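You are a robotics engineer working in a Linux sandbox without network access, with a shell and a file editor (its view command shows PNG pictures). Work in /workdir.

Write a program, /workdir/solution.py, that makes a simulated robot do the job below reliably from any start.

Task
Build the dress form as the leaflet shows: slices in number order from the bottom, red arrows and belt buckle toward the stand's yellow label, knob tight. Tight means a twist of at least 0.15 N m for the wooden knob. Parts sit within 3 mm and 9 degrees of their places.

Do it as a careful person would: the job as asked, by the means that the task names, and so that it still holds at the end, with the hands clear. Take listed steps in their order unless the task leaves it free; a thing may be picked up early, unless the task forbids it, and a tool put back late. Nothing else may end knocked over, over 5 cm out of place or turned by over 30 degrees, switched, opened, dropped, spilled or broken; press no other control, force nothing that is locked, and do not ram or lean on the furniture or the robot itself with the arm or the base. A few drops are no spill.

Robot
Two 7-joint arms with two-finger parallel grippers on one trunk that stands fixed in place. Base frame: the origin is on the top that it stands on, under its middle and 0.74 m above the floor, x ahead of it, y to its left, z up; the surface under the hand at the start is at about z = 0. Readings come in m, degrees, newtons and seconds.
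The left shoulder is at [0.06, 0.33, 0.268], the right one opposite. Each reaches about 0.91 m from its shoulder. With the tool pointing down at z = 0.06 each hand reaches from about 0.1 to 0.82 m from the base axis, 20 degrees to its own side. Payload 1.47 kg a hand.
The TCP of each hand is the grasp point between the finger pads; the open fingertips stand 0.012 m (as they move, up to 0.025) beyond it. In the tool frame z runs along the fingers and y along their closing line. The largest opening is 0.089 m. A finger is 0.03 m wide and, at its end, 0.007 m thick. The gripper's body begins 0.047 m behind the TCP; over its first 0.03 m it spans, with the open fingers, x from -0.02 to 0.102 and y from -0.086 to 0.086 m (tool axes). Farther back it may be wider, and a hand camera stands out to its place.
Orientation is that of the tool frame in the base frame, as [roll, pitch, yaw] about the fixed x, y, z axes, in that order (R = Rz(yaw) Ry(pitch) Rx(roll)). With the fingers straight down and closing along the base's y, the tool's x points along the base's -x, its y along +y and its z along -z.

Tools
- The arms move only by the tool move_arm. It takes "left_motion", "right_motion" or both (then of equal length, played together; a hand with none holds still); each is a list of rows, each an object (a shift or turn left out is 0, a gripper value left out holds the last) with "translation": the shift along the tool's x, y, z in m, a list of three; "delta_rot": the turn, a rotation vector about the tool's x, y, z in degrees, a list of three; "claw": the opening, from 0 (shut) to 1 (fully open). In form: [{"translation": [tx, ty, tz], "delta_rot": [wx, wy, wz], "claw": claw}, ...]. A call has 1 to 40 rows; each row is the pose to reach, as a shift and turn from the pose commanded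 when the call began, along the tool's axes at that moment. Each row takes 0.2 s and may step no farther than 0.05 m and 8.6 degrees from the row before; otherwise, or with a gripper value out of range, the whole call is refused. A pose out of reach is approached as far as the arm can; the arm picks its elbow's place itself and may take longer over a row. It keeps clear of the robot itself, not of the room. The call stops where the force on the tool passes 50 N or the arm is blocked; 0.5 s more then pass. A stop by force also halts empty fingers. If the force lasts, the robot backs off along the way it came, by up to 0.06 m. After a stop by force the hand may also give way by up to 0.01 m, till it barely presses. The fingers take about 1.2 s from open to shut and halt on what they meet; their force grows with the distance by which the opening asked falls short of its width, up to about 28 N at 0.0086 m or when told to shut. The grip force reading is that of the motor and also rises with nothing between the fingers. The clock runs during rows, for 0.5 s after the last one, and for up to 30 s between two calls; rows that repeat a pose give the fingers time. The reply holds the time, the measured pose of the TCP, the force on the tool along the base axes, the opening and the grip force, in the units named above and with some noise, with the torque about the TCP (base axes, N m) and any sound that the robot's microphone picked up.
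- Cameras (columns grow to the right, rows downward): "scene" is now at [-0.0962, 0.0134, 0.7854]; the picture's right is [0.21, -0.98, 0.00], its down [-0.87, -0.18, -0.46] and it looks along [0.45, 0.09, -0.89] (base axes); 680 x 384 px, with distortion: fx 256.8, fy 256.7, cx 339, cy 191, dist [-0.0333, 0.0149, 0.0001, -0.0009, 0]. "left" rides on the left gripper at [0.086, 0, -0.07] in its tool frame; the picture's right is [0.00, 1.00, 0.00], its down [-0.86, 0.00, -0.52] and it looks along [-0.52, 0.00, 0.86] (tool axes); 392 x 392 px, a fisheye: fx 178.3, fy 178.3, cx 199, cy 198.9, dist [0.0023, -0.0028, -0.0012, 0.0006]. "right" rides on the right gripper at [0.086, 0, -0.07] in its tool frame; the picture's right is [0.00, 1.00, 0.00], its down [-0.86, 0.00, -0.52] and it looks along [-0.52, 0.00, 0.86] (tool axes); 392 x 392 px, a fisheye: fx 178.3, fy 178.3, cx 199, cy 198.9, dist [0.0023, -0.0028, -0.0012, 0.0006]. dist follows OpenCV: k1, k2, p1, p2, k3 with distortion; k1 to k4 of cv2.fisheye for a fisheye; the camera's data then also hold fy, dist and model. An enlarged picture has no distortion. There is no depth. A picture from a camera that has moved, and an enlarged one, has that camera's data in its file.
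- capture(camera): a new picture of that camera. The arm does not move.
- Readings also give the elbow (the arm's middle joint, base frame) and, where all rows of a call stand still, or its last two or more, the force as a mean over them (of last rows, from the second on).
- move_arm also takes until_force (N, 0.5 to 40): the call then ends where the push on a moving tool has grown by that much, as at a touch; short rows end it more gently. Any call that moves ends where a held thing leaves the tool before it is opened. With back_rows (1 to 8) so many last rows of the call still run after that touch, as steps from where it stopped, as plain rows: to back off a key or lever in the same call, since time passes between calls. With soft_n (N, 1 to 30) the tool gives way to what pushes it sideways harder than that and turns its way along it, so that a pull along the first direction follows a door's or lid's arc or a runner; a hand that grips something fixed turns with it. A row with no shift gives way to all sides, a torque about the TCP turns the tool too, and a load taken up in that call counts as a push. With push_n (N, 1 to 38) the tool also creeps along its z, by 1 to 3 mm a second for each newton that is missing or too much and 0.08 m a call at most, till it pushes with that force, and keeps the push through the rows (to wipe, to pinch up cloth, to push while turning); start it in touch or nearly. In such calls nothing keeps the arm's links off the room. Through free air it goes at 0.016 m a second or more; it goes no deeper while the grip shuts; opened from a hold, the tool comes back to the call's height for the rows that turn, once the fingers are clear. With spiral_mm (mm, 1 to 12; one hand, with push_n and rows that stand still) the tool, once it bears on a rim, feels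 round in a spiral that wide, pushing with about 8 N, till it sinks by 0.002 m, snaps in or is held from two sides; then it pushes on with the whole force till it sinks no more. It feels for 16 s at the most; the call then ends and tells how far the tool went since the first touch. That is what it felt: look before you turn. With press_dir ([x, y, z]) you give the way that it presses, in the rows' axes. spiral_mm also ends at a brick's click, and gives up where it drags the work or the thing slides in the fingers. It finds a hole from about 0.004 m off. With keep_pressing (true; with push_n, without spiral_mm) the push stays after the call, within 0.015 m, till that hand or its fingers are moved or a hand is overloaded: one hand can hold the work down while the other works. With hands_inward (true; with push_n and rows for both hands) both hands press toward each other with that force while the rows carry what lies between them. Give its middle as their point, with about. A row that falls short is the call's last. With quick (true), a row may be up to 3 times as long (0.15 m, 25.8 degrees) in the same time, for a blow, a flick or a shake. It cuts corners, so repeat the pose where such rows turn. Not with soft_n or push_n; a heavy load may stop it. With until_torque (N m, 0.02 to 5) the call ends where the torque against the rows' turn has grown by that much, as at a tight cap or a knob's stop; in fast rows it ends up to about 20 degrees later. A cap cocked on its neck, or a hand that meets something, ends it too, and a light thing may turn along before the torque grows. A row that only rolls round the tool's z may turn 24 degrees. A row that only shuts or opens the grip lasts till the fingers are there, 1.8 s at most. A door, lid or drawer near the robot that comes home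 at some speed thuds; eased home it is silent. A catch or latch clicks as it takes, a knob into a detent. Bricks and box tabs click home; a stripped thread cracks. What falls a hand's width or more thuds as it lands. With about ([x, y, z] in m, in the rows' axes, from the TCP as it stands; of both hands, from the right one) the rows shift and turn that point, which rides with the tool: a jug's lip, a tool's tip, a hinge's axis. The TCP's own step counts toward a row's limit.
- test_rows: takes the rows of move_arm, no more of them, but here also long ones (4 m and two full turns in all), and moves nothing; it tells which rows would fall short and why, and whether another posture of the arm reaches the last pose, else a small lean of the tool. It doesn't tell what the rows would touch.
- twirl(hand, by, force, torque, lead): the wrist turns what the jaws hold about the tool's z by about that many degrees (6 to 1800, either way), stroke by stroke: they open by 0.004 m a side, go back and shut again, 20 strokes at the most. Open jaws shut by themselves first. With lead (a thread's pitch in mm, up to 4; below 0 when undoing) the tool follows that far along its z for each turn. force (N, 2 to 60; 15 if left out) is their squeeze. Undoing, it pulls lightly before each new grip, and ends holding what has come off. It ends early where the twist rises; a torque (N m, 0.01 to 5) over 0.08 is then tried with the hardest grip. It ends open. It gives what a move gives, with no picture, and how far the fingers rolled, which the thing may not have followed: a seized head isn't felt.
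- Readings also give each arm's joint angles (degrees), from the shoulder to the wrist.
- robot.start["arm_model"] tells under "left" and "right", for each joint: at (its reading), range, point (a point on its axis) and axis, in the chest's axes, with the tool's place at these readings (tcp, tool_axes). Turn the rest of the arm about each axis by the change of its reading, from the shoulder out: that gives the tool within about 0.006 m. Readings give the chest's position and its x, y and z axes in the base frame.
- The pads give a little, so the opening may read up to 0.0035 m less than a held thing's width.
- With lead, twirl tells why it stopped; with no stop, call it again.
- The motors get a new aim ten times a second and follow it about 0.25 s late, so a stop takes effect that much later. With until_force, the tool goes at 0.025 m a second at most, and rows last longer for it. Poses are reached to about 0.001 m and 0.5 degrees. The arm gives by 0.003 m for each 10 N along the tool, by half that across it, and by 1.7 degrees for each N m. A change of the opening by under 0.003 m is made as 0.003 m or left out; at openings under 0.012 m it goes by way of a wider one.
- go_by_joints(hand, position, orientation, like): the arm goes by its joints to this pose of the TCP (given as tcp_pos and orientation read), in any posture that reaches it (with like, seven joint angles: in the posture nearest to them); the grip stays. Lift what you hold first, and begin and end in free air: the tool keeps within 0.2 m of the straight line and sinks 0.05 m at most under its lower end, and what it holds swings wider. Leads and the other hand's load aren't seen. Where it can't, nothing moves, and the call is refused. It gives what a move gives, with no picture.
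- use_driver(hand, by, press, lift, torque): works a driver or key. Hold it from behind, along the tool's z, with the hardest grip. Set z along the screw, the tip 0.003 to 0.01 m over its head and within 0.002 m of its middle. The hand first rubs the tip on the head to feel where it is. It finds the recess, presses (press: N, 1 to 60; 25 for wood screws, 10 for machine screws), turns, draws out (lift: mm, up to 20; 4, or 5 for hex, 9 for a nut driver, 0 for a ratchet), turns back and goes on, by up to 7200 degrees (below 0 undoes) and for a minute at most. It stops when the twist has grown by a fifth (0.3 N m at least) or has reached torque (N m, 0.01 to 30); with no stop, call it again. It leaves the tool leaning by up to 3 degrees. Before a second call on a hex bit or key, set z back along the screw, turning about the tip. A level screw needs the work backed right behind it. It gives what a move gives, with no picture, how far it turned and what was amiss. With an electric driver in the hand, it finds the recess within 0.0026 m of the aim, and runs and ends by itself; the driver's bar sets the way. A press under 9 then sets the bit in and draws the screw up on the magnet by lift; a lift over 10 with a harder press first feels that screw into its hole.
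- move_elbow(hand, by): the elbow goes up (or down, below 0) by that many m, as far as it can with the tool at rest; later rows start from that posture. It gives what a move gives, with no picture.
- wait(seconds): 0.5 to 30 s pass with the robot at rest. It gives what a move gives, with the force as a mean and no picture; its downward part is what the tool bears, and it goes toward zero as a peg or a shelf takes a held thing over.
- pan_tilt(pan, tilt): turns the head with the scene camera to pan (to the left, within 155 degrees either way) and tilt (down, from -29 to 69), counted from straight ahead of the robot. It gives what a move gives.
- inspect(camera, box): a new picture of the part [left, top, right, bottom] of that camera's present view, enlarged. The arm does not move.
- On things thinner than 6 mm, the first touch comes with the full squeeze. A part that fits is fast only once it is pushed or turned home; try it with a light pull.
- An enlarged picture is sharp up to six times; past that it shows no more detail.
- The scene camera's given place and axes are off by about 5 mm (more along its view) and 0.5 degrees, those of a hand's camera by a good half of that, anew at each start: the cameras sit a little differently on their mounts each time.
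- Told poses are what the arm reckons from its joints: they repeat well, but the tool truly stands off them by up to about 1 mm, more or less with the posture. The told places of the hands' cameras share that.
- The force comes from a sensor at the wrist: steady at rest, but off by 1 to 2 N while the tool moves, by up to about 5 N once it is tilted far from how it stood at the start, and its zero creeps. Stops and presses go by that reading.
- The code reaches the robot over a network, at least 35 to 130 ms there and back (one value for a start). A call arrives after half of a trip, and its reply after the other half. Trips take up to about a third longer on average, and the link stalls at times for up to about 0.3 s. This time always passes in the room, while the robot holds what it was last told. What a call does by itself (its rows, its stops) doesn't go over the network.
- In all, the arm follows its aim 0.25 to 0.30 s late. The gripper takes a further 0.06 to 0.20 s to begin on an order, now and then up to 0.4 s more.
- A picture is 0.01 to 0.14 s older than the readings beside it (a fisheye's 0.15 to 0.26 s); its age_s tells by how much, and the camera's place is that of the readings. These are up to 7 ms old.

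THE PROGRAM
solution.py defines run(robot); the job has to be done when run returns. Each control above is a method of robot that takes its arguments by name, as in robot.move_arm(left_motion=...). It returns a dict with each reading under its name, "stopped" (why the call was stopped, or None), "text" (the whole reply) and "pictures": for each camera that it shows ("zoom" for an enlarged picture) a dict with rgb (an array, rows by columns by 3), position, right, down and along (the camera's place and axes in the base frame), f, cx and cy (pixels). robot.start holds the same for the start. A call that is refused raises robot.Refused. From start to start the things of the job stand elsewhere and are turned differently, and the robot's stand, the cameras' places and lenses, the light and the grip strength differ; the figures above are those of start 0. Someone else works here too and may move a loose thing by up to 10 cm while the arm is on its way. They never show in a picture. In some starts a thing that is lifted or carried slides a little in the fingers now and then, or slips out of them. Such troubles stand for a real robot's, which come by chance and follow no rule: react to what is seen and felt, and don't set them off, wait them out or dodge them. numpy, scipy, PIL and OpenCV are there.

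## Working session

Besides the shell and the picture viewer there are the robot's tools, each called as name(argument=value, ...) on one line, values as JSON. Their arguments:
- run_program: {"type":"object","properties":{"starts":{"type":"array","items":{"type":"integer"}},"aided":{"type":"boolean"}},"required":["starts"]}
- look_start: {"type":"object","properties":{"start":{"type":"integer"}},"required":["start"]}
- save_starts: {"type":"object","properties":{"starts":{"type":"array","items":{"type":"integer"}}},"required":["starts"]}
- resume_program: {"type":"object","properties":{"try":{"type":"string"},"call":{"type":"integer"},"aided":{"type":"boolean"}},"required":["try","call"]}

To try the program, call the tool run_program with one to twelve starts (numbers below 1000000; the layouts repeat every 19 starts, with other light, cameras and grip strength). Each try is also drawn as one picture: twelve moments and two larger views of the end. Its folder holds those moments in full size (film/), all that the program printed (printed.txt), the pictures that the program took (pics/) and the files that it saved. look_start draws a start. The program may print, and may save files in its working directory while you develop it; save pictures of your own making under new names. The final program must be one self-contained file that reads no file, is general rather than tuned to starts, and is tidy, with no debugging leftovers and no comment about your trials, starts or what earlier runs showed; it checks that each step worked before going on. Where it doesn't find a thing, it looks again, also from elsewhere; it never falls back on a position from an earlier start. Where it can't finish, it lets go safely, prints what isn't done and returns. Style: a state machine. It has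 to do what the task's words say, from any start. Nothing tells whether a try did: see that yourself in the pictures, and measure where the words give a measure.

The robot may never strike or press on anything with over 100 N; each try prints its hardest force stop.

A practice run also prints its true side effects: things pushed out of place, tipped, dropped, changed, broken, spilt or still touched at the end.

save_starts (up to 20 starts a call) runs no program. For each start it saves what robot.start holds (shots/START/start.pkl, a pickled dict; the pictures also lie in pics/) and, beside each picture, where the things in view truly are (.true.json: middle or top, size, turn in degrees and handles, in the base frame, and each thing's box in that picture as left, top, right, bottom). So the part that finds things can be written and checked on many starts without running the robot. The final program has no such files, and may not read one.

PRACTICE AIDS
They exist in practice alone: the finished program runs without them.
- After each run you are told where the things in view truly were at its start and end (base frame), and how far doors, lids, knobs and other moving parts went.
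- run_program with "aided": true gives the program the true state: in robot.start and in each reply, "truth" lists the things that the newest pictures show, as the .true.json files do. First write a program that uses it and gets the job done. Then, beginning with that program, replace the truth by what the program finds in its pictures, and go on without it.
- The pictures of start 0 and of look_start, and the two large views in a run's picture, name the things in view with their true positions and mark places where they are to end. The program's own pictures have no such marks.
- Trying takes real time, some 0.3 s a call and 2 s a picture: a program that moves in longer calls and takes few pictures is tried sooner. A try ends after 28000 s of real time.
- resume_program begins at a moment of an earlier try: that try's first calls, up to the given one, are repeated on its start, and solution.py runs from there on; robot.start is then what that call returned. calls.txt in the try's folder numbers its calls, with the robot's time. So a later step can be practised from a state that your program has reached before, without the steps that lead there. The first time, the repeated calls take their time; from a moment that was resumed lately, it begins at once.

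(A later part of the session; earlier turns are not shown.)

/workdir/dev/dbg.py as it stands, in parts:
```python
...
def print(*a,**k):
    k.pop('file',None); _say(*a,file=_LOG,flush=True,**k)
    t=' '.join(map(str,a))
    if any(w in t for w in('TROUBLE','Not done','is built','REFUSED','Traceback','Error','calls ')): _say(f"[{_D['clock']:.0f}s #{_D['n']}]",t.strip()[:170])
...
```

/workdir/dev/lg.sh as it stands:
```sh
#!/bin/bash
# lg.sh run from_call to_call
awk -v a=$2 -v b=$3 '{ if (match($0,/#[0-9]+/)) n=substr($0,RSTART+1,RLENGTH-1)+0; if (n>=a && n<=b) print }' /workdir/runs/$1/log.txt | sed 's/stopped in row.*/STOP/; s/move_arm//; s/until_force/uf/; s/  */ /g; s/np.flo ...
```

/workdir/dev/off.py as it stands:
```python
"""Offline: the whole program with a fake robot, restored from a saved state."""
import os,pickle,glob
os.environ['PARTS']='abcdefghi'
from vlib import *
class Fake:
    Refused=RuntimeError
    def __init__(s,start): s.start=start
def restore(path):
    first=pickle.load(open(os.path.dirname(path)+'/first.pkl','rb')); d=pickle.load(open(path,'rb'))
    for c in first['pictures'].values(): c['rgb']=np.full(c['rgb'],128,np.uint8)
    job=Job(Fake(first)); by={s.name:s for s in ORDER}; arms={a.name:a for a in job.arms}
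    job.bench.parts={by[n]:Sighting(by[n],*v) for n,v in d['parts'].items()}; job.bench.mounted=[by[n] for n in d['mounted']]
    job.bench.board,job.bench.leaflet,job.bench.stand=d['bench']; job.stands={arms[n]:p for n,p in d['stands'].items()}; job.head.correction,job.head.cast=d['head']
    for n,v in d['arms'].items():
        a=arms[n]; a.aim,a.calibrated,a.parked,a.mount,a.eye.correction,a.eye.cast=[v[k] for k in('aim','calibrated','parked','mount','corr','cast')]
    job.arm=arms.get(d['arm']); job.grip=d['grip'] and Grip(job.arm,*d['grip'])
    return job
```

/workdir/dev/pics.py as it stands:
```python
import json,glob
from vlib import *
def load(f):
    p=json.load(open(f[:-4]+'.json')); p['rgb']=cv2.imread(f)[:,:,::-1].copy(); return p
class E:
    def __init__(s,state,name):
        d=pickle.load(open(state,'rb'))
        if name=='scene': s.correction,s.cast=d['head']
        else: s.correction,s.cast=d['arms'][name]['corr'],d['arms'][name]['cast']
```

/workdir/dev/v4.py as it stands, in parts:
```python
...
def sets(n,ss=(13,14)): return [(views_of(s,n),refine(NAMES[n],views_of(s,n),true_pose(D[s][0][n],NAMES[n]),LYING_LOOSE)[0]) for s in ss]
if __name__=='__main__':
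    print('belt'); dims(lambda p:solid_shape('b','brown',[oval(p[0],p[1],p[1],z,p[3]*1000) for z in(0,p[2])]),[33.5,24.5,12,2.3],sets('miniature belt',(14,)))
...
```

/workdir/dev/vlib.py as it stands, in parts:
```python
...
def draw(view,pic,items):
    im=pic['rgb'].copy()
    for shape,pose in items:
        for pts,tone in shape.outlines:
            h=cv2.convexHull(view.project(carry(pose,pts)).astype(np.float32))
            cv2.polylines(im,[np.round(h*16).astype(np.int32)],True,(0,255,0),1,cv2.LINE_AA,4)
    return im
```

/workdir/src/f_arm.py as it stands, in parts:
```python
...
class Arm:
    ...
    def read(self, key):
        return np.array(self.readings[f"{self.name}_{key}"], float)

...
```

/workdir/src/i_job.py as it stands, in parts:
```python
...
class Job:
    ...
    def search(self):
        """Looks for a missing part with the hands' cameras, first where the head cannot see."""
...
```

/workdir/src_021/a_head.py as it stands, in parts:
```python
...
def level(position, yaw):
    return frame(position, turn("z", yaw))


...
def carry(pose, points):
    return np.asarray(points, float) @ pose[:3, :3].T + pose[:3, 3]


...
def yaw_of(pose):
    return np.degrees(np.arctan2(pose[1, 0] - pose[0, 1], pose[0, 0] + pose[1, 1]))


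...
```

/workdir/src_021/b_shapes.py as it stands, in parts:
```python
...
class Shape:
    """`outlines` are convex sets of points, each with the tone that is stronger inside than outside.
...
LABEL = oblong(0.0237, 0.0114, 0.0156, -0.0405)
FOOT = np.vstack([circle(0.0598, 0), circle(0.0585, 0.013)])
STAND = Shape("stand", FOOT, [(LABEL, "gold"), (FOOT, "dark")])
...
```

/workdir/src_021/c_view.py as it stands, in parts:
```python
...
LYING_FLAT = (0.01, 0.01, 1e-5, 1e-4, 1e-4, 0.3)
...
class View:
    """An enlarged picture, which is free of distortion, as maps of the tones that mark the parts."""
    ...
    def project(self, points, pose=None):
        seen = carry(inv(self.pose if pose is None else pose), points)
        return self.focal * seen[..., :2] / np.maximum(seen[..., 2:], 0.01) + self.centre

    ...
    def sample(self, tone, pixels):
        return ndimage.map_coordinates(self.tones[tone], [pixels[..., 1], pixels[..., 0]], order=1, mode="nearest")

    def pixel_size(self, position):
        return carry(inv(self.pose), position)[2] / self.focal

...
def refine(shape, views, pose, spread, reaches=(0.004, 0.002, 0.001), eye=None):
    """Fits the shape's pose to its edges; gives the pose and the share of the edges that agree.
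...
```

View /workdir/view/a.png

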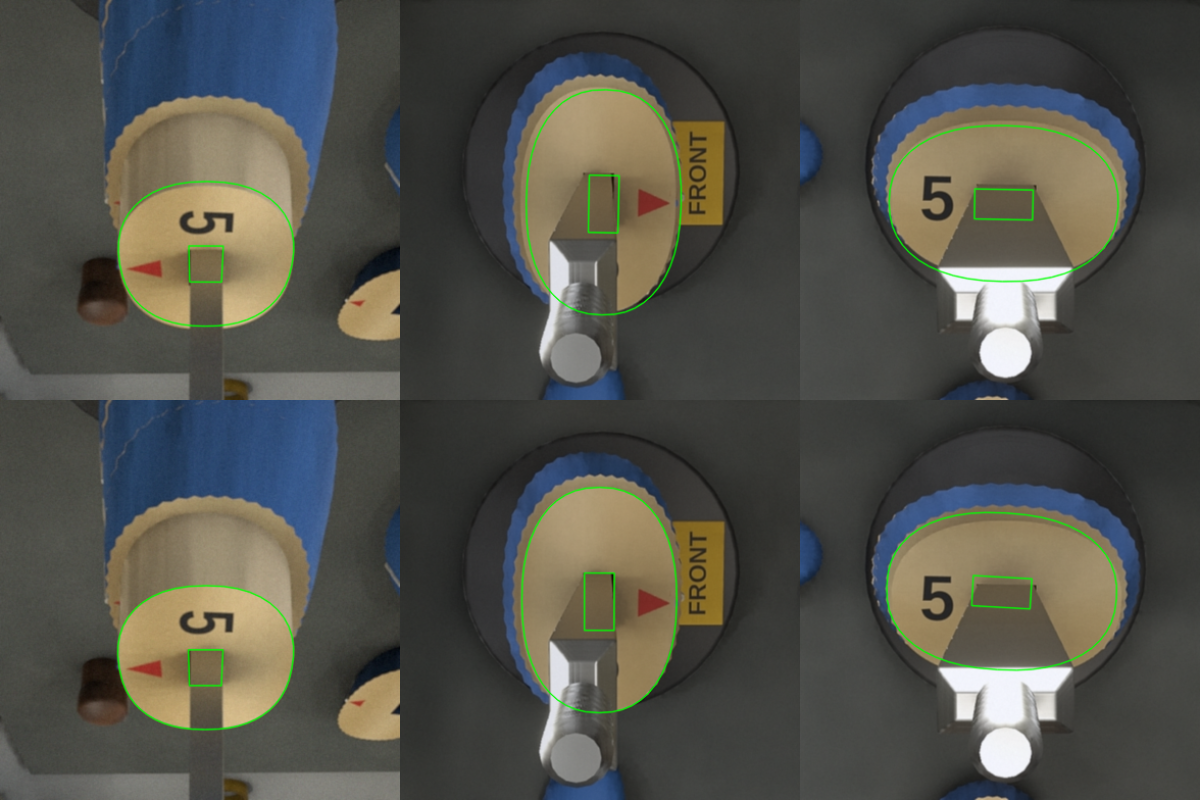

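```bash
cd /workdir; dev/lg.sh 022_start27 405 490 170; echo; dev/lg.sh 022_start26 352 412 170
```

```text
 #405 find_on_post choker q0.58 [334.4 -79.9 234.3] y-90.8 t0.2 moved [ 0.1 -0.9 -1.7] [ 0.1 -0.2 -0.2] 
[686s #405] inspect knob a0
 #408 observe True q0.94 [ 264.9 -403.7 7.1] y-0.1 t0.0 
[690s #408] plan knob a0
 grip right lean 28 head 0
[690s #408] hover knob a0
 #410 observe True q0.96 [ 266.2 -403.9 6.6] y-0.0 t0.0 
 final [ 265.5 -404. 5.9] y-0.4 t0.0 q0.85 
[696s #410] pick knob a0
 #412 right {'uf': 8} F[-0.6, 0.3, 0.8] T[-0.05, -0.16, -0.03] w0.0424 
 #413 right {'uf': 6} F[-0.5, 0.5, 0.6] T[-0.08, -0.15, -0.02] w0.0424 
 width 0.0276 expected 0.0268
[707s #416] carry_to_post knob a0
 #420 measure_load knob q0.82 [335.7 -79.5 288.6] y-0.5 t0.8 moved [ 0.6 1. -0.6] [ 0.4 -0.6 -0. ] 
[713s #420] thread knob a0
 #424 right {'uf': 4} F[-0.9, 0.6, 1.0] T[-0.11, -0.16, -0.01] w0.0276 load [334.9 -79.4 267.6] y-0.5 t0.2 STOP
 #425 right {'soft_n': 1.5} F[-0.9, 1.3, 3.6] T[-0.14, -0.35, 0.0] w0.0276 load [335.4 -79.3 267.3] y-0.4 t0.3 
 #427 right {'uf': 4} F[-0.8, 0.6, 1.0] T[-0.13, -0.13, 0.0] w0.0276 load [335.3 -80.7 267.7] y-0.5 t0.2 STOP
 #428 right {'soft_n': 1.5} F[-1.8, -1.0, 12.9] T[-0.18, -0.03, 0.02] w0.0276 load [335.9 -80.5 267.7] y-0.4 t0.3 
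 #430 right {'uf': 4} F[-1.2, 0.4, 1.5] T[-0.12, -0.22, -0.02] w0.0276 load [334.9 -81.4 268.1] y-0.4 t0.2 STOP
 #431 right {'soft_n': 1.5} F[-2.0, -1.3, 13.3] T[-0.13, -0.1, -0.02] w0.0276 load [335.2 -81.1 268.1] y-0.5 t0.3 
 #433 right {'uf': 4} F[-0.8, 0.9, 0.5] T[-0.15, -0.12, 0.0] w0.0276 load [334.1 -82.3 268.1] y-0.4 t0.2 STOP
 #434 right {'soft_n': 1.5} F[-1.9, 0.4, 12.5] T[-0.07, -0.04, -0.01] w0.0276 load [334.4 -82.1 268. ] y-0.5 t0.5 
 #436 right {'uf': 4} F[-1.1, 0.6, 1.0] T[-0.16, -0.19, 0.02] w0.0276 load [333.7 -84.4 267.9] y-0.4 t0.2 STOP
 #437 right {'soft_n': 1.5} F[-2.4, -0.9, 13.3] T[-0.19, -0.07, 0.04] w0.0276 load [333.9 -84.1 267.8] y-0.5 t0.3 
 #439 right {'uf': 4} F[-1.0, 0.4, 0.9] T[-0.11, -0.14, 0.0] w0.0276 load [332.8 -85.2 267.8] y-0.4 t0.2 STOP
 #440 right {'soft_n': 1.5} F[-1.8, -1.6, 13.2] T[-0.08, -0.03, 0.0] w0.0276 load [332.9 -84.9 267.8] y-0.5 t0.3 
 #442 right {'uf': 4} F[-0.5, 0.5, 1.1] T[-0.12, -0.1, 0.01] w0.0276 load [331.8 -86.4 267.7] y-0.4 t0.2 STOP
 #443 right {'soft_n': 1.5} F[-1.8, -1.3, 13.3] T[-0.12, -0.02, 0.03] w0.0276 load [332. -86. 267.7] y-0.5 t0.4 
 TROUBLE knob does not go on 
 at [336.1 -88.2 311.2] y-179.0 t151.2 [ 44.2 -1.9 -13. 105.2 14.3 101.4 31.7]
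[747s #444] recover knob a1
 #446 right {'soft_n': 3} F[-0.4, 1.2, 0.4] T[-0.18, -0.13, 0.03] w0.0276 load [330.4 -87.3 309.6] y-0.4 t0.2 
[750s #446] set_down knob a1
 #450 right {'uf': 4} F[-0.4, 0.7, 1.1] T[-0.19, -0.16, 0.0] w0.0276 load [239.6 223. 4.8] y-30.5 t0.7 STOP
 laid [239.8 222.2 6. ] y-30.6 t0.0
[766s #454] inspect knob a2
 #459 observe True q0.90 [240.2 223.8 8.1] y-30.5 t0.0 
[776s #459] plan knob a2
 grip right lean 0 head -61
[783s #461] locate_post knob a2
 #465 locate_post neck q0.60 [335.7 -79.4 234. ] y-90.3 t0.1 moved [-0.4 0.4 -2. ] [-0. -0. 0.3] 
[791s #465] inspect knob a2
 #470 observe True q0.90 [240.1 224.1 7.9] y-30.7 t0.0 
[801s #470] plan knob a2
 grip right lean 0 head -61
[807s #472] hover knob a2
 #475 observe True q0.93 [239.5 223. 6.3] y-0.1 t0.0 
 final [239.5 223. 6.3] y-0.1 t0.0 q0.93 
[816s #475] pick knob a2
 #477 right {'uf': 8} F[-0.4, 0.9, 0.4] T[-0.14, -0.08, -0.01] w0.0432 
 #478 right {'uf': 6} F[-0.5, 0.7, 0.2] T[-0.12, -0.1, -0.01] w0.0432 
 width 0.0276 expected 0.0268
[827s #481] carry_to_post knob a2
 #485 measure_load knob q0.76 [335.9 -79.6 288.1] y-45.5 t0.2 moved [ 0.4 0.4 -1.2] [-0.2 0.1 0. ] 
[833s #485] thread knob a2
 #489 right {'uf': 4} F[0.1, 0.7, 0.7] T[-0.14, -0.05, -0.01] w0.0276 load [335.9 -79.5 263.6] y-45.5 t0.3 
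[838s #489] lower knob a2
 #490 right {'uf': 5} F[0.0, 0.1, 2.9] T[-0.13, 0.02, -0.01] w0.0276 load [336.4 -79.9 260.7] y-45.5 t0.3 
[840s #490] release knob a2

 #352 left {'uf': 8} F[-1.0, 0.8, 0.4] T[-0.15, -0.14, 0.0] w0.0567 
 #353 left {'uf': 6} F[-0.5, 0.8, 0.2] T[-0.14, -0.07, 0.0] w0.0567 
 width 0.0403 expected 0.0406
[606s #356] carry_to_post slice 10 a0
 #360 measure_load slice 10 q0.80 [287.6 70.1 288.3] y-91.8 t0.4 moved [ 0.1 0.3 -0.6] [0.4 0.2 0.2] 
[612s #360] thread slice 10 a0
 #364 left {'uf': 4} F[-0.9, 1.5, 0.5] T[-0.17, -0.09, 0.01] w0.0403 load [287.7 69.3 251.1] y-91.8 t0.2 STOP
 #365 left {'soft_n': 1.5} F[-2.0, 5.1, 10.5] T[-0.02, -0.04, 0.03] w0.0403 load [287.8 69.1 251.1] y-91.6 t0.2 
 #367 left {'uf': 4} F[0.8, 1.0, 2.6] T[-0.22, -0.12, 0.02] w0.0403 load [286.6 70.1 251. ] y-91.7 t0.0 
 #369 left {'uf': 4} F[-0.5, 1.1, 0.4] T[-0.19, -0.08, 0.01] w0.0403 load [286.5 72.6 252.9] y-91.8 t0.2 STOP
 #370 left {'soft_n': 1.5} F[-1.1, 2.1, 10.2] T[-0.24, -0.08, 0.0] w0.0403 load [286.7 72.4 252.8] y-91.7 t0.3 
 #372 left {'uf': 4} F[0.0, 1.6, 2.8] T[-0.22, -0.13, 0.01] w0.0403 load [286.3 69.1 251.2] y-91.7 t0.0 
 #374 left {'uf': 4} F[-0.7, 1.4, 0.5] T[-0.18, -0.09, 0.01] w0.0403 load [286.2 74.3 253. ] y-91.7 t0.2 STOP
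 #375 left {'soft_n': 1.5} F[-1.2, 2.2, 10.3] T[-0.27, -0.13, 0.01] w0.0403 load [286.5 73.8 253. ] y-91.7 t0.3 
 #377 left {'uf': 4} F[-0.3, 1.6, 0.4] T[-0.22, -0.14, 0.01] w0.0403 load [286.1 68.8 251.7] y-91.8 t0.2 STOP
 #378 left {'soft_n': 1.5} F[-0.8, 4.3, 8.9] T[-0.08, -0.15, 0.03] w0.0403 load [286.6 69.1 251.3] y-91.7 t0.2 
 #380 left {'uf': 4} F[0.5, 0.9, 2.3] T[-0.17, -0.13, 0.01] w0.0403 load [286.3 69.8 251.4] y-91.7 t0.0 
 TROUBLE slice 10 does not go on 
 at [286.2 70. 278.8] y141.2 t179.6 [ 42.8 -26. 5. 133.3 2.7 72.8 134.5]
[640s #380] recover slice 10 a1
 #382 left {'soft_n': 3} F[-0.6, 1.3, -0.3] T[-0.2, -0.09, -0.01] w0.0403 load [285.3 69.8 290. ] y-91.8 t0.2 
[642s #382] set_down slice 10 a1
 #388 left {'uf': 4} F[-0.8, 1.7, 0.5] T[-0.16, -0.12, 0.02] w0.0403 load [ 336.7 -162.8 4.6] y-91.7 t0.2 STOP
 laid [ 337.6 -163. 6. ] y-91.9 t0.0
[658s #392] inspect slice 10 a2
 #397 observe True q0.81 [ 335.7 -162.1 5.5] y-91.8 t0.0 
[669s #397] plan slice 10 a2
 grip right lean 0 head -92
[669s #397] hover slice 10 a2
 #399 observe True q0.83 [ 336. -162.2 5.5] y-91.4 t0.0 
 final [ 335.9 -162.3 5.5] y-91.6 t0.0 q0.83 
[671s #399] pick slice 10 a2
 #401 right {'uf': 8} F[0.3, 0.0, 0.2] T[-0.01, 0.05, 0.01] w0.0567 
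 #402 right {'uf': 6} F[0.4, 0.1, -0.1] T[-0.03, 0.07, 0.01] w0.0567 
 width 0.0403 expected 0.0406
[682s #405] carry_to_post slice 10 a2
 #409 measure_load slice 10 q0.84 [285.3 71.4 288.5] y-92.2 t0.2 moved [ 0.3 -0.7 -0.6] [-0. 0.1 -0.2] 
[687s #409] thread slice 10 a2
```

```bash
cd /workdir; cat > dev/st.py <<'E'
import re,sys,glob,collections,numpy as np
np.set_printoptions(suppress=True,precision=1,linewidth=200)
FP=collections.defaultdict(list); LD=collections.defaultdict(list); TC=collections.defaultdict(list); ML=collections.defaultdict(list); ST=[]; AIM=collections.defaultdict(list)
num=r'\[ *([-\d.]+) +([-\d.]+) +([-\d.]+) *\] y([-\d.]+)'
for f in sorted(sum((glob.glob(f'/workdir/runs/{r}_*/log.txt') for r in sys.argv[1:]),[])):
    L=open(f).read().split('\n'); true=None; state=None; last=None; arm=None
    for l in L:
        if m:=re.search(r'locate_post stand q([\d.]+) '+num,l):
            x,y,z,yaw=map(float,m.groups()[1:])
            true=np.array([min((286,336),key=lambda v:abs(v-x)),min((-80,-30,20,70),key=lambda v:abs(v-y))])
            ST.append((x-true[0],y-true[1],yaw+90,100*float(m[1])))
        if m:=re.match(r'\[\d+s #\d+\] (\w+) (.*) a\d+',l):
            if state=='thread': TC[shape].append(stops)
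            if state=='lower' and last is not None: LD[shape].append(last)
            state,shape=m[1],m[2]; stops=0; first=True
        if m:=re.search(r'load '+num,l):
            v=list(map(float,m.groups())); last=(v[0]-true[0],v[1]-true[1],v[2],(v[3]+180)%180-90)
            if state=='thread' and first: AIM[shape].append(last); first=False
            stops+='until_force' in l and 'stopped' in l
        if m:=re.search(r'find_on_post (.*) q([\d.]+) '+num,l):
            v=list(map(float,m.groups()[1:]))
            if v[0]>0.45: FP[m[1]].append((v[1]-true[0],v[2]-true[1],v[3],(v[4]+180)%180-90,100*v[0]))
print('stand',np.mean(ST,0),np.std(ST,0),np.abs(ST).max(0))
for s in FP: print(f'{s:9}','seen',np.mean(FP[s],0),np.std(FP[s],0)[[0,1,3,4]],'first',np.mean(AIM[s],0)[[0,1,3]],np.std(AIM[s],0)[[0,1,3]],'seated',np.mean(LD[s],0),np.std(LD[s],0)[[0,1]],''.join(map(str,TC[s])))
E
python dev/st.py 022
```

```text
stand [ 0.   0.3 -0.2 52.5] [0.8 0.5 0.7 6.6] [ 2.1  1.4  1.9 64. ]
slice 1   seen [ 0.5  0.5 56.2  0.  78.3] [0.8 0.5 0.8 3.2] first [ 0.3  0.7 -0.1] [0.8 0.8 0.7] seated [ 0.5  0.7 56.3 -0.1] [0.7 0.6] 101000010010
slice 2   seen [-0.3 -0.  74.  -0.5 82.4] [0.8 0.5 0.6 1.8] first [-0.2  0.2 -0.5] [0.6 0.6 0.7] seated [-0.1  0.2 74.1 -0.5] [0.6 0.5] 000010000000
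slice 3   seen [ 0.3  0.7 92.  -0.2 78.9] [0.7 0.6 0.8 3.7] first [ 0.4  0.6 -0.2] [0.8 0.6 0.8] seated [ 0.3  0.5 92.1 -0.2] [0.7 0.7] 011111000001
slice 4   seen [  0.1   0.2 109.8  -0.5  77.9] [0.5 0.7 0.8 4.5] first [ 0.   0.2 -0.4] [0.5 0.7 0.7] seated [  0.    0.1 110.2  -0.4] [0.7 0.6] 001100102100
slice 5   seen [  0.5   0.5 128.4  -0.3  77.7] [1.  0.5 0.7 5.1] first [ 0.6  0.8 -0.2] [0.8 0.4 0.7] seated [  0.4   0.3 128.2  -0.2] [0.8 0.6] 011110001030
belt      seen [  0.5  -0.  127.5  -0.   51.1] [0.7 0.8 0.8 2.7] first [ 0.3  0.3 -0.2] [0.7 0.7 0.7] seated [  0.5   0.4 127.9  -0.2] [0.7 0.9] 10210000000
slice 6   seen [  0.4   0.5 145.9  -0.1  81.2] [0.7 0.7 0.6 2.2] first [ 0.5  0.6 -0.2] [0.7 0.5 0.6] seated [  0.5   0.6 146.3  -0.2] [0.7 0.6] 00101001110
slice 7   seen [  0.6   0.8 163.8  -0.2  81.5] [0.7 0.6 0.9 4.1] first [ 0.7  0.7 -0.1] [0.7 0.6 0.7] seated [  0.7   0.8 164.2  -0.1] [0.7 0.5] 01000001001
slice 8   seen [  0.3   0.4 181.3  -0.1  80.9] [1.  0.7 0.8 2.6] first [ 0.2  0.5 -0.1] [0.7 0.7 0.7] seated [  0.3   0.5 181.8  -0.1] [0.9 0.8] 10100000101
slice 9   seen [  0.7   0.7 199.4  -0.   74.6] [0.6 0.6 0.8 4.1] first [ 0.7  0.8 -0.1] [0.6 0.6 0.7] seated [  0.7   0.8 200.   -0.1] [0.6 0.7] 00101100001
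slice 10  seen [  0.3   0.2 216.9  -0.2  86.9] [0.6 0.7 0.7 2.5] first [ 0.3 -0.  -0.3] [0.7 0.6 0.7] seated [  0.2   0.  217.2  -0.2] [0.6 0.6] 004000001011
neck      seen [  0.2   0.2 236.   -0.3  72.3] [0.7 0.5 0.7 4.2] first [ 0.3  0.  -0.2] [0.6 0.6 0.7] seated [  0.2   0.1 235.4  -0.2] [0.6 0.5] 00011101112
choker    seen [  0.9   0.7 236.   -0.1  56.4] [1.1 1.  0.6 3.3] first [  0.6   0.5 -20.6] [ 1.1  0.9 83.9] seated [  0.6   0.7 235.  -37. ] [1.  0.9] 00000000000
knob      seen [  1.3   0.4 263.   -0.1  85.4] [0.8 1.  0.7 7.7] first [  0.6   0.2 -15.2] [ 0.9  0.7 82.3] seated [  0.7   0.3 262.  -24.7] [0.7 0.7] 510701000000
```

```bash
cd /workdir; for s in 27 35 31; do grep -A26 "inspect belt a0" runs/022_start$s/log.txt | grep "observe\|final\|grip\|measure_load\|load \|find_on\|width" | sed 's/stopped in row.*/STOP/; s/move_arm//; s/until_force/uf/; s/  */ /g' | cut -c1-130; echo; done; dev/lg.sh 022_start31 160 186 150; dev/lg.sh 022_start33 122 146 150
```

```text
 #185 observe True q0.93 [439.7 149.7 5.6] y-98.8 t0.0 
 grip left lean 38 head 81
 #192 observe True q0.94 [440.2 149.6 5.6] y-97.8 t0.0 
 grip left lean 38 head 82
 #195 observe True q0.92 [440.8 149.9 5.8] y-98.6 t0.0 
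 final [440.6 149.7 5.9] y-98.8 t0.0 q0.90 
 width 0.0508 expected 0.0512
 #205 measure_load belt q0.59 [335.2 -80.8 288.6] y-90.8 t0.3 moved [0.2 0.4 0.5] [0.1 0.1 0.1] 
 #210 left {'uf': 4} F[0.1, -0.5, 0.7] T[0.15, 0.06, -0.08] w0.0508 load [335.8 -81.3 145.4] y-90.8 t0.3 STOP
 #211 left {'soft_n': 1.5} F[0.3, -0.6, 0.8] T[0.16, 0.08, -0.1] w0.0508 load [335.8 -81.3 144.3] y-90.8 t0.3 
 #212 left {'uf': 4} F[0.2, -0.2, 1.3] T[0.18, 0.07, -0.09] w0.0508 load [335.1 -81.3 140.5] y-90.8 t0.3 
 #213 left {'soft_n': 2} F[0.2, 0.2, 0.6] T[0.09, 0.05, -0.08] w0.0508 load [335. -81.3 135.3] y-90.8 t0.3 
 #214 left {'uf': 5} F[0.5, 0.1, 1.3] T[0.06, 0.11, -0.11] w0.0508 load [335.4 -81.6 128.2] y-90.7 t0.1 STOP
 #218 find_on_post belt q0.48 [336. -81.6 127.9] y-90.4 t0.2 moved [ 0.8 0.8 -0.1] [-0. -0.2 0.2] 
 grip right lean 38 head -82

 #190 observe True q0.93 [462.5 291.4 5.9] y95.5 t0.0 
 grip left lean 38 head -85
 #197 observe True q0.94 [462.3 291.6 5.7] y95.4 t0.0 
 grip left lean 38 head -85
 #199 observe True q0.93 [463. 292.3 6.1] y95.3 t0.0 
 final [463. 291.7 6.6] y96.1 t0.0 q0.92 
 width 0.0507 expected 0.0512
 #210 measure_load belt q0.62 [337.3 -28.6 287.8] y-90.5 t0.3 moved [-0.6 0.5 -0.4] [ 0.2 0.2 -0.3] 
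 #215 left {'uf': 4} F[0.4, -0.5, -0.1] T[0.07, 0.06, -0.05] w0.0507 load [336.5 -29.3 141.3] y-90.1 t0.1 
 #216 left {'soft_n': 2} F[0.1, -0.4, 0.5] T[0.11, 0.03, -0.02] w0.0507 load [336.3 -29.5 135. ] y-90.1 t0.1 
 #217 left {'uf': 5} F[0.0, -0.4, 0.5] T[0.03, 0.06, -0.04] w0.0507 load [336.7 -29.8 127.9] y-90.1 t0.1 STOP
 #221 find_on_post belt q0.54 [336.6 -29.8 127.6] y-90.1 t0.1 moved [ 0.3 0.1 -0.4] [-0. -0. -0.1] 
 grip right lean 38 head -81
 #227 observe True q0.94 [251.3 96.2 6.8] y-80.8 t0.0 
 final [251.3 96.2 6.9] y-80.8 t0.0 q0.94 

 #229 observe True q0.92 [293.7 323. 5.7] y144.3 t10.9 
 grip left lean 33 head -42
 #239 observe True q0.88 [293.6 323.1 5.3] y144.6 t10.4 
 grip left lean 33 head -41
 #243 observe True q0.87 [293.3 322.8 5.4] y144.4 t10.7 
 final [293.5 322.9 5.3] y144.3 t10.7 q0.87 
 width 0.0508 expected 0.0512
 #253 measure_load belt q0.59 [286.3 -29.6 289.5] y-90.8 t0.6 moved [-0.2 0.9 0.5] [ 0.6 0.1 -0.1] 
 #257 left {'uf': 4} F[-0.2, 0.9, -0.3] T[-0.14, -0.02, 0.04] w0.0508 load [286.2 -29.8 141.4] y-90.8 t0.1 
 #258 left {'soft_n': 2} F[-0.1, 0.7, -0.3] T[-0.11, -0.02, 0.02] w0.0508 load [286.1 -29.6 134.8] y-90.8 t0.1 
 #259 left {'uf': 5} F[-0.5, 1.1, 0.6] T[-0.16, -0.05, 0.04] w0.0508 load [286.4 -30.2 128.4] y-90.8 t0.1 STOP
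 #263 find_on_post belt q0.47 [286.3 -30.4 128.1] y-89.8 t0.1 moved [0.6 0.4 0.1] [-0. -0.1 1. ] 
 grip left lean 31 head -39
 #267 observe True q0.95 [147. 12.4 5.2] y-43.9 t9.2 
 final [146.8 12.5 5.1] y-44.1 t9.1 q0.95 

 #160 left {'uf': 5} F[-0.3, 1.2, 0.6] T[-0.11, -0.03, 0.04] w0.0504 load [285.7 -30.5 110.8] y-90.1 t0.1 STOP
[276s #160] release slice 4 a0
[280s #163] check slice 4 a0
 #164 find_on_post slice 4 q0.80 [285.7 -30.5 109.9] y-89.5 t0.0 moved [ 0.5 0.4 -0.1] [0. 0. 0.3] 
[280s #164] plan slice 5 a0
 grip left lean 25 head -31
[280s #164] hover slice 5 a0
 #168 observe True q0.90 [ 149.5 -144.8 5.9] y-31.1 t10.3 
 final [ 149.5 -144.8 5.8] y-31.0 t10.4 q0.91 
[288s #168] pick slice 5 a0
 #170 left {'uf': 8} F[0.0, 0.7, 0.2] T[-0.12, -0.01, 0.05] w0.0545 
 #171 left {'uf': 6} F[-0.1, 0.6, -0.1] T[-0.08, 0.0, 0.03] w0.0545 
 TROUBLE the fingers did not close on slice 5 as they should 
 at [ 153. -150.6 36.3] y130.7 t150.8 [57.4 38.8 17.8 97.1 5.3 70. 41.6]
[296s #172] recover slice 5 a1
[301s #176] inspect slice 5 a1
 #181 observe True q0.89 [ 74.7 -100. 0.9] y-54.7 t0.0 
[311s #181] plan slice 5 a1
 grip right lean 25 head 35
[311s #181] hover slice 5 a1
 #185 observe True q0.89 [ 75. -99.8 0.4] y-54.4 t0.0 
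 final [ 74.8 -99.7 0.3] y-54.2 t0.0 q0.91 
[320s #185] pick slice 5 a1
 #122 right {'uf': 5} F[-0.2, 0.3, 0.4] T[-0.01, -0.02, 0.0] w0.0556 load [336. 21.1 92.3] y-89.6 t0.2 STOP
[207s #122] release slice 3 a0
[211s #125] check slice 3 a0
 #126 find_on_post slice 3 q0.79 [336.2 21.3 92.4] y-89.5 t0.2 moved [-0.1 1. 0.4] [-0. 0.2 -0.1] 
[211s #126] plan slice 4 a0
 grip right lean 35 head -80
[211s #126] hover slice 4 a0
 #130 observe True q0.80 [259.5 221.3 6.3] y100.3 t0.0 
 final [259.5 221.3 6.4] y100.3 t0.0 q0.80 
[217s #130] pick slice 4 a0
 #132 right {'uf': 8} F[0.0, 0.1, 0.3] T[-0.02, 0.0, -0.01] w0.068 
 #133 right {'uf': 6} F[0.0, 0.1, 0.3] T[-0.03, 0.01, 0.0] w0.068 
 TROUBLE the fingers did not close on slice 4 as they should 
 at [259.6 211.9 34.7] y100.1 t144.9 [ 80.3 29.6 -11.6 118.2 89.1 21.5 69. ]
[225s #134] recover slice 4 a1
[230s #138] inspect slice 4 a1
 #143 observe True q0.81 [249.2 287.5 5.5] y107.6 t0.0 
[242s #143] plan slice 4 a1
 grip left lean 38 head -72
[242s #143] hover slice 4 a1
```

```bash
cd /workdir; cat > dev/fp.py <<'E'
"""fp.py run shape... : pictures of find_on_post for the shapes, with the fitted outline"""
import sys,re,glob,os
from off import *
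from pics import load
run=sys.argv[1]; d=f'/workdir/runs/{run}'
calls=[l.split() for l in open(d+'/calls.txt') if l[0].isdigit()]
def picture(n):
    "n: dbg call count -> the zoom picture taken at it"
    real=[c for c in calls if c[-1]!='capture']
    k=sum(c[-1]=='inspect' for c in real[:n])
    return sorted(glob.glob(d+'/pics/*_zoom.png'),key=lambda f:int(os.path.basename(f).split('_')[0]))[k-1]
if __name__=='__main__':
    ims=[]
    for l in open(d+'/log.txt'):
        m=re.search(r'#(\d+) (find_on_post|measure_load) (.*) q',l)
        if m and m[2]=='find_on_post' and m[3].replace(' ','') in sys.argv[2:]:
            ims.append(cv2.resize(cv2.imread(picture(int(m[1]))),(400,400)))
    cv2.imwrite(f'/workdir/view/{run}.png',np.hstack(ims))
E
cd dev; for s in 27 35; do python fp.py 022_start$s slice5 belt slice6 slice7; done; python -c "
import cv2,numpy as np
cv2.imwrite('/workdir/view/a.png',np.vstack([cv2.imread(f'/workdir/view/022_start{s}.png')[:,:1600] for s in (27,35)]))"
```

```text
(no output)
```

View /workdir/view/a.png

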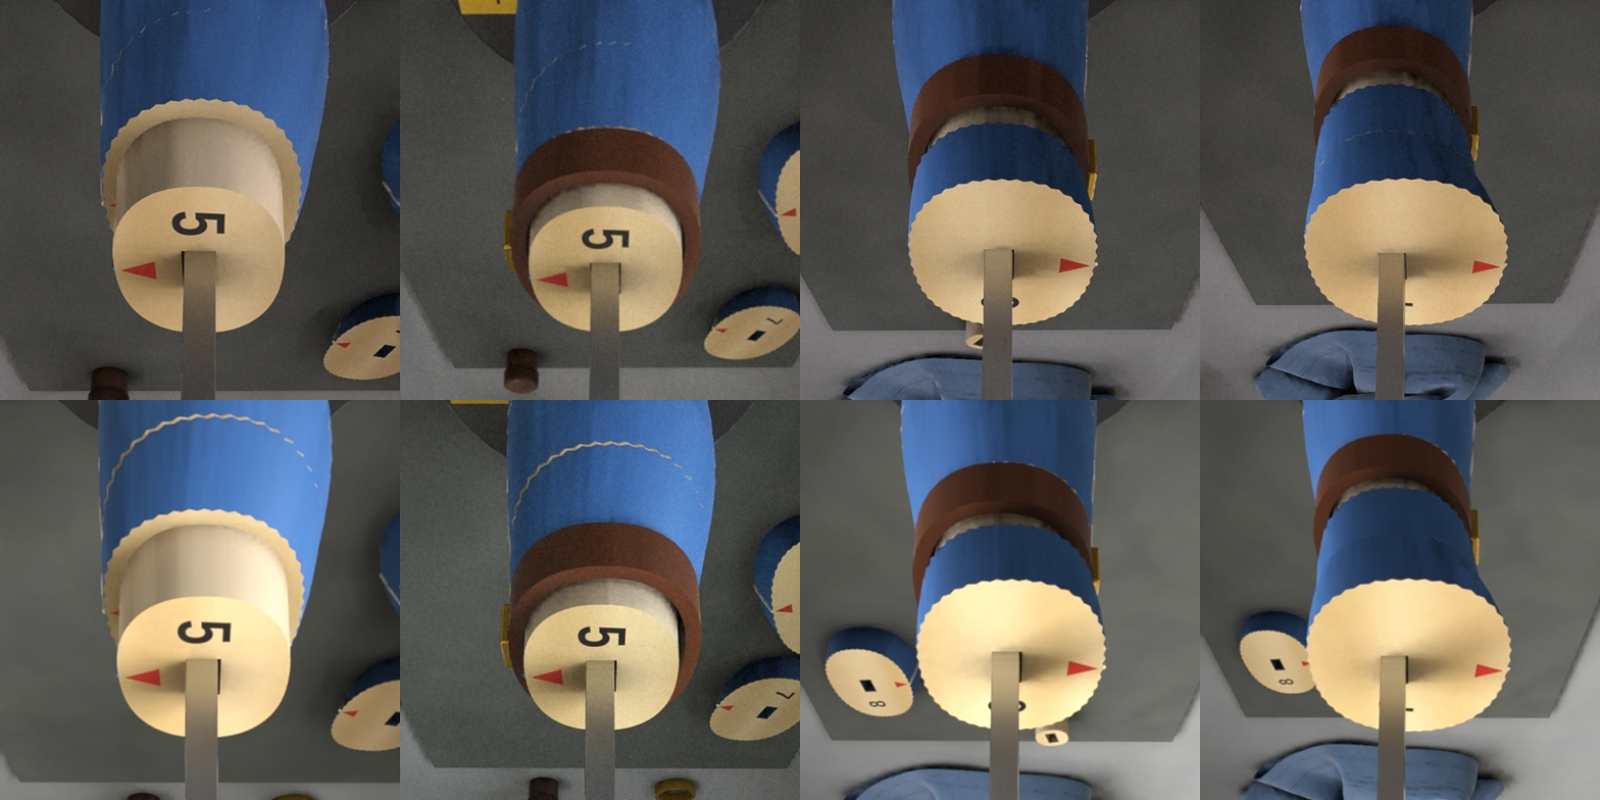

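```bash
cd /workdir/dev; cat > r3.py <<'E'
import sys,re
sys.argv=['',sys.argv[1]]
from fp import *
st=sorted(glob.glob(d+'/state_*.pkl'),key=lambda f:int(f.split('_')[-1][:-4]))
job=restore(st[-1]); ims=[]
for l in open(d+'/log.txt'):
    m=re.search(r'#(\d+) find_on_post (.*) q([\d.]+) \[ *([-\d.]+) +([-\d.]+)',l)
    if m and m[2] in('belt','slice 6','slice 7','slice 8','slice 9'):
        pic=load(picture(int(m[1]))); eye=job.arms[0 if pic['position'][1]>float(m[5])/1000 else 1].eye; v=View(pic,eye)
        P=level((float(m[4])/1000,float(m[5])/1000,0.128),-90)
        ys=np.arange(-0.012,0.012,0.0001)
        prof=v.sample('gold',v.project(carry(P,[(x,-0.0262,0.006) for x in ys])))
        im=pic['rgb'].copy()
        for yaw,c in((0,(0,255,0)),):
            for x in(-0.006,0,0.006):
                q=v.project(carry(P@level((0,0,0),yaw),[(x,-0.0265,0.0005),(x,-0.0265,0.0115)])); cv2.line(im,tuple(q[0].astype(int)),tuple(q[1].astype(int)),c,1)
        c=v.project(carry(P,(0,-0.0265,0.006))).astype(int); r=int(0.012/v.pixel_size(P[:3,3]))
        im=cv2.getRectSubPix(im,(2*r,2*r),(float(c[0]),float(c[1]))); ims.append(cv2.resize(im,(300,300)))
cv2.imwrite(f'/workdir/view/{run}.png',np.hstack(ims)[:,:,::-1])
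E
for s in 27 35 24; do python r3.py 022_start$s; done; python -c "
import cv2,numpy as np
cv2.imwrite('/workdir/view/a.png',np.vstack([cv2.imread(f'/workdir/view/022_start{s}.png')[:,:1500] for s in (27,35,24)]))"
```

```text
(no output)
```

View /workdir/view/a.png

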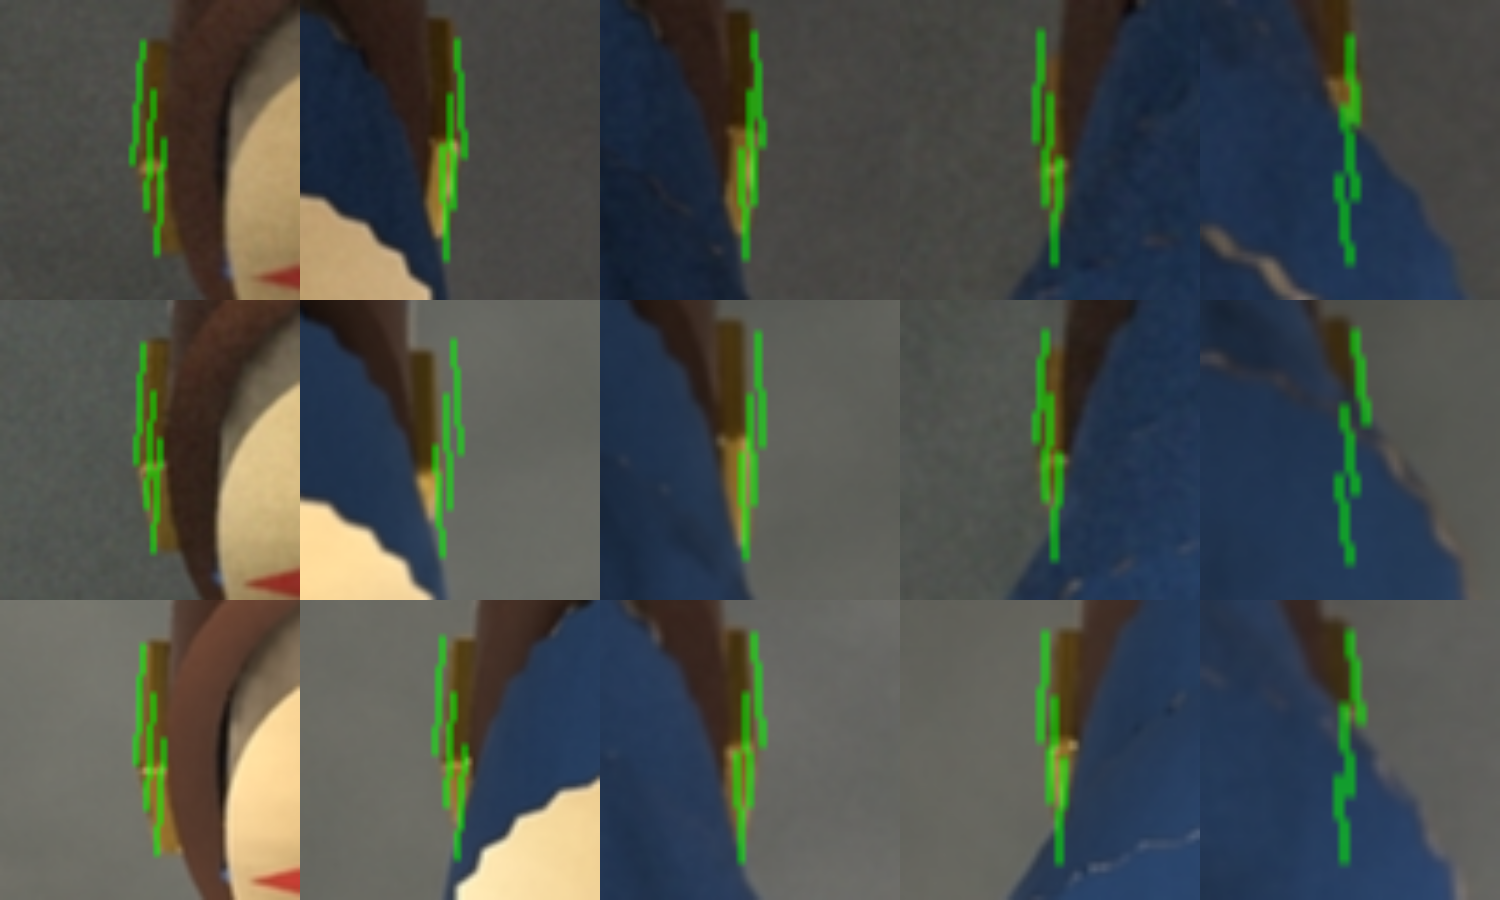

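```bash
cd /workdir; for s in 27 35 31 24; do grep -A22 "plan slice 6 a0" runs/022_start$s/log.txt | grep "grip\|measure_load\|load \|find_on\|width\|heard" | sed 's/stopped in row.*/STOP/; s/move_arm//; s/until_force/uf/; s/  */ /g' | cut -c1-130; echo; done; cd dev; python - <<'E'
import sys
sys.argv=['','022_start27']
from fp import *
ims=[]
for l in open(d+'/log.txt'):
    m=re.search(r'#(\d+) (measure_load) (slice 6|belt) q',l)
    if m: ims.append(cv2.resize(cv2.imread(picture(int(m[1]))),(500,500)))
cv2.imwrite('/workdir/view/a.png',np.hstack(ims))
E
```

```text
 grip right lean 38 head -82
 width 0.0488 expected 0.0486
 #235 measure_load slice 6 q0.81 [335. -79.4 288.4] y-90.5 t0.1 moved [-0. -0.1 -0.7] [ 0. -0.2 -0.1] 
 #239 right {'uf': 4} F[-0.1, 1.5, 0.0] T[-0.1, -0.03, -0.01] w0.0488 load [335.8 -79.3 248.3] y-90.5 t0.1 
 #240 right {'soft_n': 2} F[0.1, 0.8, 0.4] T[-0.18, 0.0, 0.0] w0.0488 load [335.5 -78.9 153.4] y-90.5 t0.1 
 #241 right {'uf': 5} F[0.0, 0.8, 1.3] T[-0.2, -0.02, -0.01] w0.0488 load [335.4 -78.8 144.7] y-90.6 t0.1 STOP
 #245 find_on_post slice 6 q0.79 [335.5 -78.8 144.4] y-91.1 t0.1 moved [-0.6 0.4 -1.6] [-0. -0.1 -0.5] 
 grip right lean 38 head -109

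 grip right lean 38 head -81
 width 0.0489 expected 0.0486
 #237 measure_load slice 6 q0.73 [338.1 -28.7 290.2] y-89.9 t0.4 moved [-0.3 1.2 0.6] [-0.3 0.4 0.1] 
 #241 right {'uf': 4} F[0.0, -0.7, 0.8] T[0.02, 0.06, 0.0] w0.0489 load [337.5 -29.1 253.2] y-90.4 t0.2 STOP
 #242 right {'soft_n': 1.5} F[-1.4, -1.3, 10.2] T[0.09, 0.13, 0.04] w0.0489 load [337.7 -29.1 253.2] y-90.3 t0.4 
 #244 right {'uf': 4} F[1.2, 0.1, 0.4] T[0.01, 0.02, -0.01] w0.0489 load [337. -29.7 249.6] y-90.3 t0.3 
 #245 right {'soft_n': 2} F[3.2, 0.4, 1.0] T[0.04, 0.01, 0.0] w0.0489 load [337.1 -29.7 153.3] y-90.4 t0.3 
 #246 right {'uf': 5} F[1.5, -0.1, 1.6] T[0.03, 0.03, -0.02] w0.0489 load [337. -29.6 147. ] y-90.4 t0.3 STOP
 #250 find_on_post slice 6 q0.82 [336.2 -29.6 146.4] y-90.2 t0.2 moved [ 0.6 -1.2 0.4] [ 0. 0.2 -0.1] 
 grip right lean 38 head -107

 grip left lean 31 head -39
 width 0.0488 expected 0.0486
 #277 measure_load slice 6 q0.86 [285.6 -30.1 289. ] y-90.8 t0.1 moved [-0.1 -0.5 0. ] [-0.1 0.1 0.1] 
 #281 left {'uf': 4} F[-0.7, 0.9, -0.5] T[-0.1, -0.02, -0.01] w0.0488 load [285.9 -29.4 249. ] y-90.8 t0.1 
 #282 left {'soft_n': 2} F[-0.5, 1.1, -0.4] T[-0.12, 0.0, 0.01] w0.0488 load [285.8 -29.5 153. ] y-90.8 t0.1 
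 #283 left {'uf': 5} F[-0.3, 1.1, 0.5] T[-0.07, -0.02, 0.01] w0.0488 load [286. -30.1 146.5] y-90.9 t0.1 STOP
 #287 find_on_post slice 6 q0.81 [285.6 -30.1 146.1] y-90.8 t0.1 moved [ 0.3 -0.3 0.1] [-0.1 0.1 0. ] 
 grip right lean 38 head -106

 grip left lean 38 head -109
 width 0.0488 expected 0.0486
 #230 measure_load slice 6 q0.68 [337.2 -79.1 288.6] y-90.3 t0.2 moved [-0.2 0.4 -0. ] [0.2 0. 0.1] 
 #234 left {'uf': 4} F[1.1, -0.9, -1.0] T[0.04, 0.12, -0.1] w0.0488 load [336.8 -79.1 248.5] y-90.3 t0.2 
 #235 left {'soft_n': 2} F[1.2, -0.6, -1.1] T[0.0, 0.13, -0.12] w0.0488 load [337. -79.1 153.2] y-90.2 t0.3 
 #236 left {'uf': 5} F[0.5, -0.8, 0.0] T[0.02, 0.05, -0.07] w0.0488 load [337. -79.1 146.9] y-90.3 t0.2 STOP
 #240 find_on_post slice 6 q0.81 [337. -79.1 145.9] y-89.5 t0.0 moved [-0.2 0.2 -0.1] [-0. 0. 0.7] 
 grip right lean 38 head -103
```

```bash
cd /workdir/dev; cat > r4.py <<'E'
import sys,re,glob,os
from off import *
from pics import load
np.set_printoptions(suppress=True,precision=1,linewidth=200)
def pictures(d):
    calls=[l.split() for l in open(d+'/calls.txt') if l[0].isdigit()]
    real=[c for c in calls if c[-1]!='capture']
    fs=sorted(glob.glob(d+'/pics/*_zoom.png'),key=lambda f:int(os.path.basename(f).split('_')[0]))
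    return lambda n,back=0: fs[sum(c[-1]=='inspect' for c in real[:n])-1-back]
def cases():
  for d in sorted(glob.glob('/workdir/runs/022_*')):
    pic=pictures(d); st=sorted(glob.glob(d+'/state_*.pkl'),key=lambda f:int(f.split('_')[-1][:-4])); job=restore(st[2]); k=0
    for l in open(d+'/log.txt'):
        if m:=re.search(r'#(\d+) locate_post stand q([\d.]+) \[ *([-\d.]+) +([-\d.]+)',l):
            x,y=float(m[3]),float(m[4]); true=level((min((286,336),key=lambda v:abs(v-x))/1000,min((-80,-30,20,70),key=lambda v:abs(v-y))/1000,0.006),-90)
            ps=[load(pic(int(m[1]),b)) for b in (1,0)]
            yield d[-7:],true,ps,[View(p,job.arms[k].eye) for p in ps]; k+=1
if __name__=='__main__':
  LAB=Shape('label',FOOT,[(LABEL,'gold')]); FT=Shape('f',FOOT,[(FOOT,'dark')]); E=[]; ims=[]
  for name,true,ps,views in cases():
    start=true@level((0.002,-0.002,0),1.5)
    P,q=refine(STAND,views,start,LYING_FLAT,(0.015,0.01,0.006,0.003,0.0015))
    Q,r=refine(LAB,views,P,LYING_FLAT,(0.002,0.001))
    Z,s=refine(LAB,views,P,(0.01,0.01,0.01,1e-4,1e-4,0.3),(0.002,0.001))
    e=[np.r_[1000*(X-true)[:3,3],yaw_of(X)+90,100*c] for X,c in((P,q),(Q,r),(Z,s))]; E.append(np.concatenate(e))
    if len(ims)<4: ims+=[cv2.resize(draw(v,p,[(STAND,true)]),(450,450)) for v,p in zip(views,ps)]
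  print(np.mean(E,0)); print(np.std(E,0)); print(np.abs(E).max(0)); print(np.min(E,0)[4::5])
  cv2.imwrite('/workdir/view/a.png',np.hstack(ims)[:,:,::-1])
E
python r4.py
```

```text
[ 0.   0.3 -0.  -0.2 52.5 -0.3  0.5 -0.  -0.1 58.1 -0.3  0.5  0.  -0.1 62.1]
[0.8 0.5 0.  0.7 6.6 0.8 0.9 0.  0.6 8.7 0.7 0.9 0.4 0.5 7.7]
[ 2.1  1.4  0.   1.8 63.5  2.   2.3  0.   1.4 75.   2.   2.   0.9  1.  76.8]
[41.5 41.1 42.9]
```

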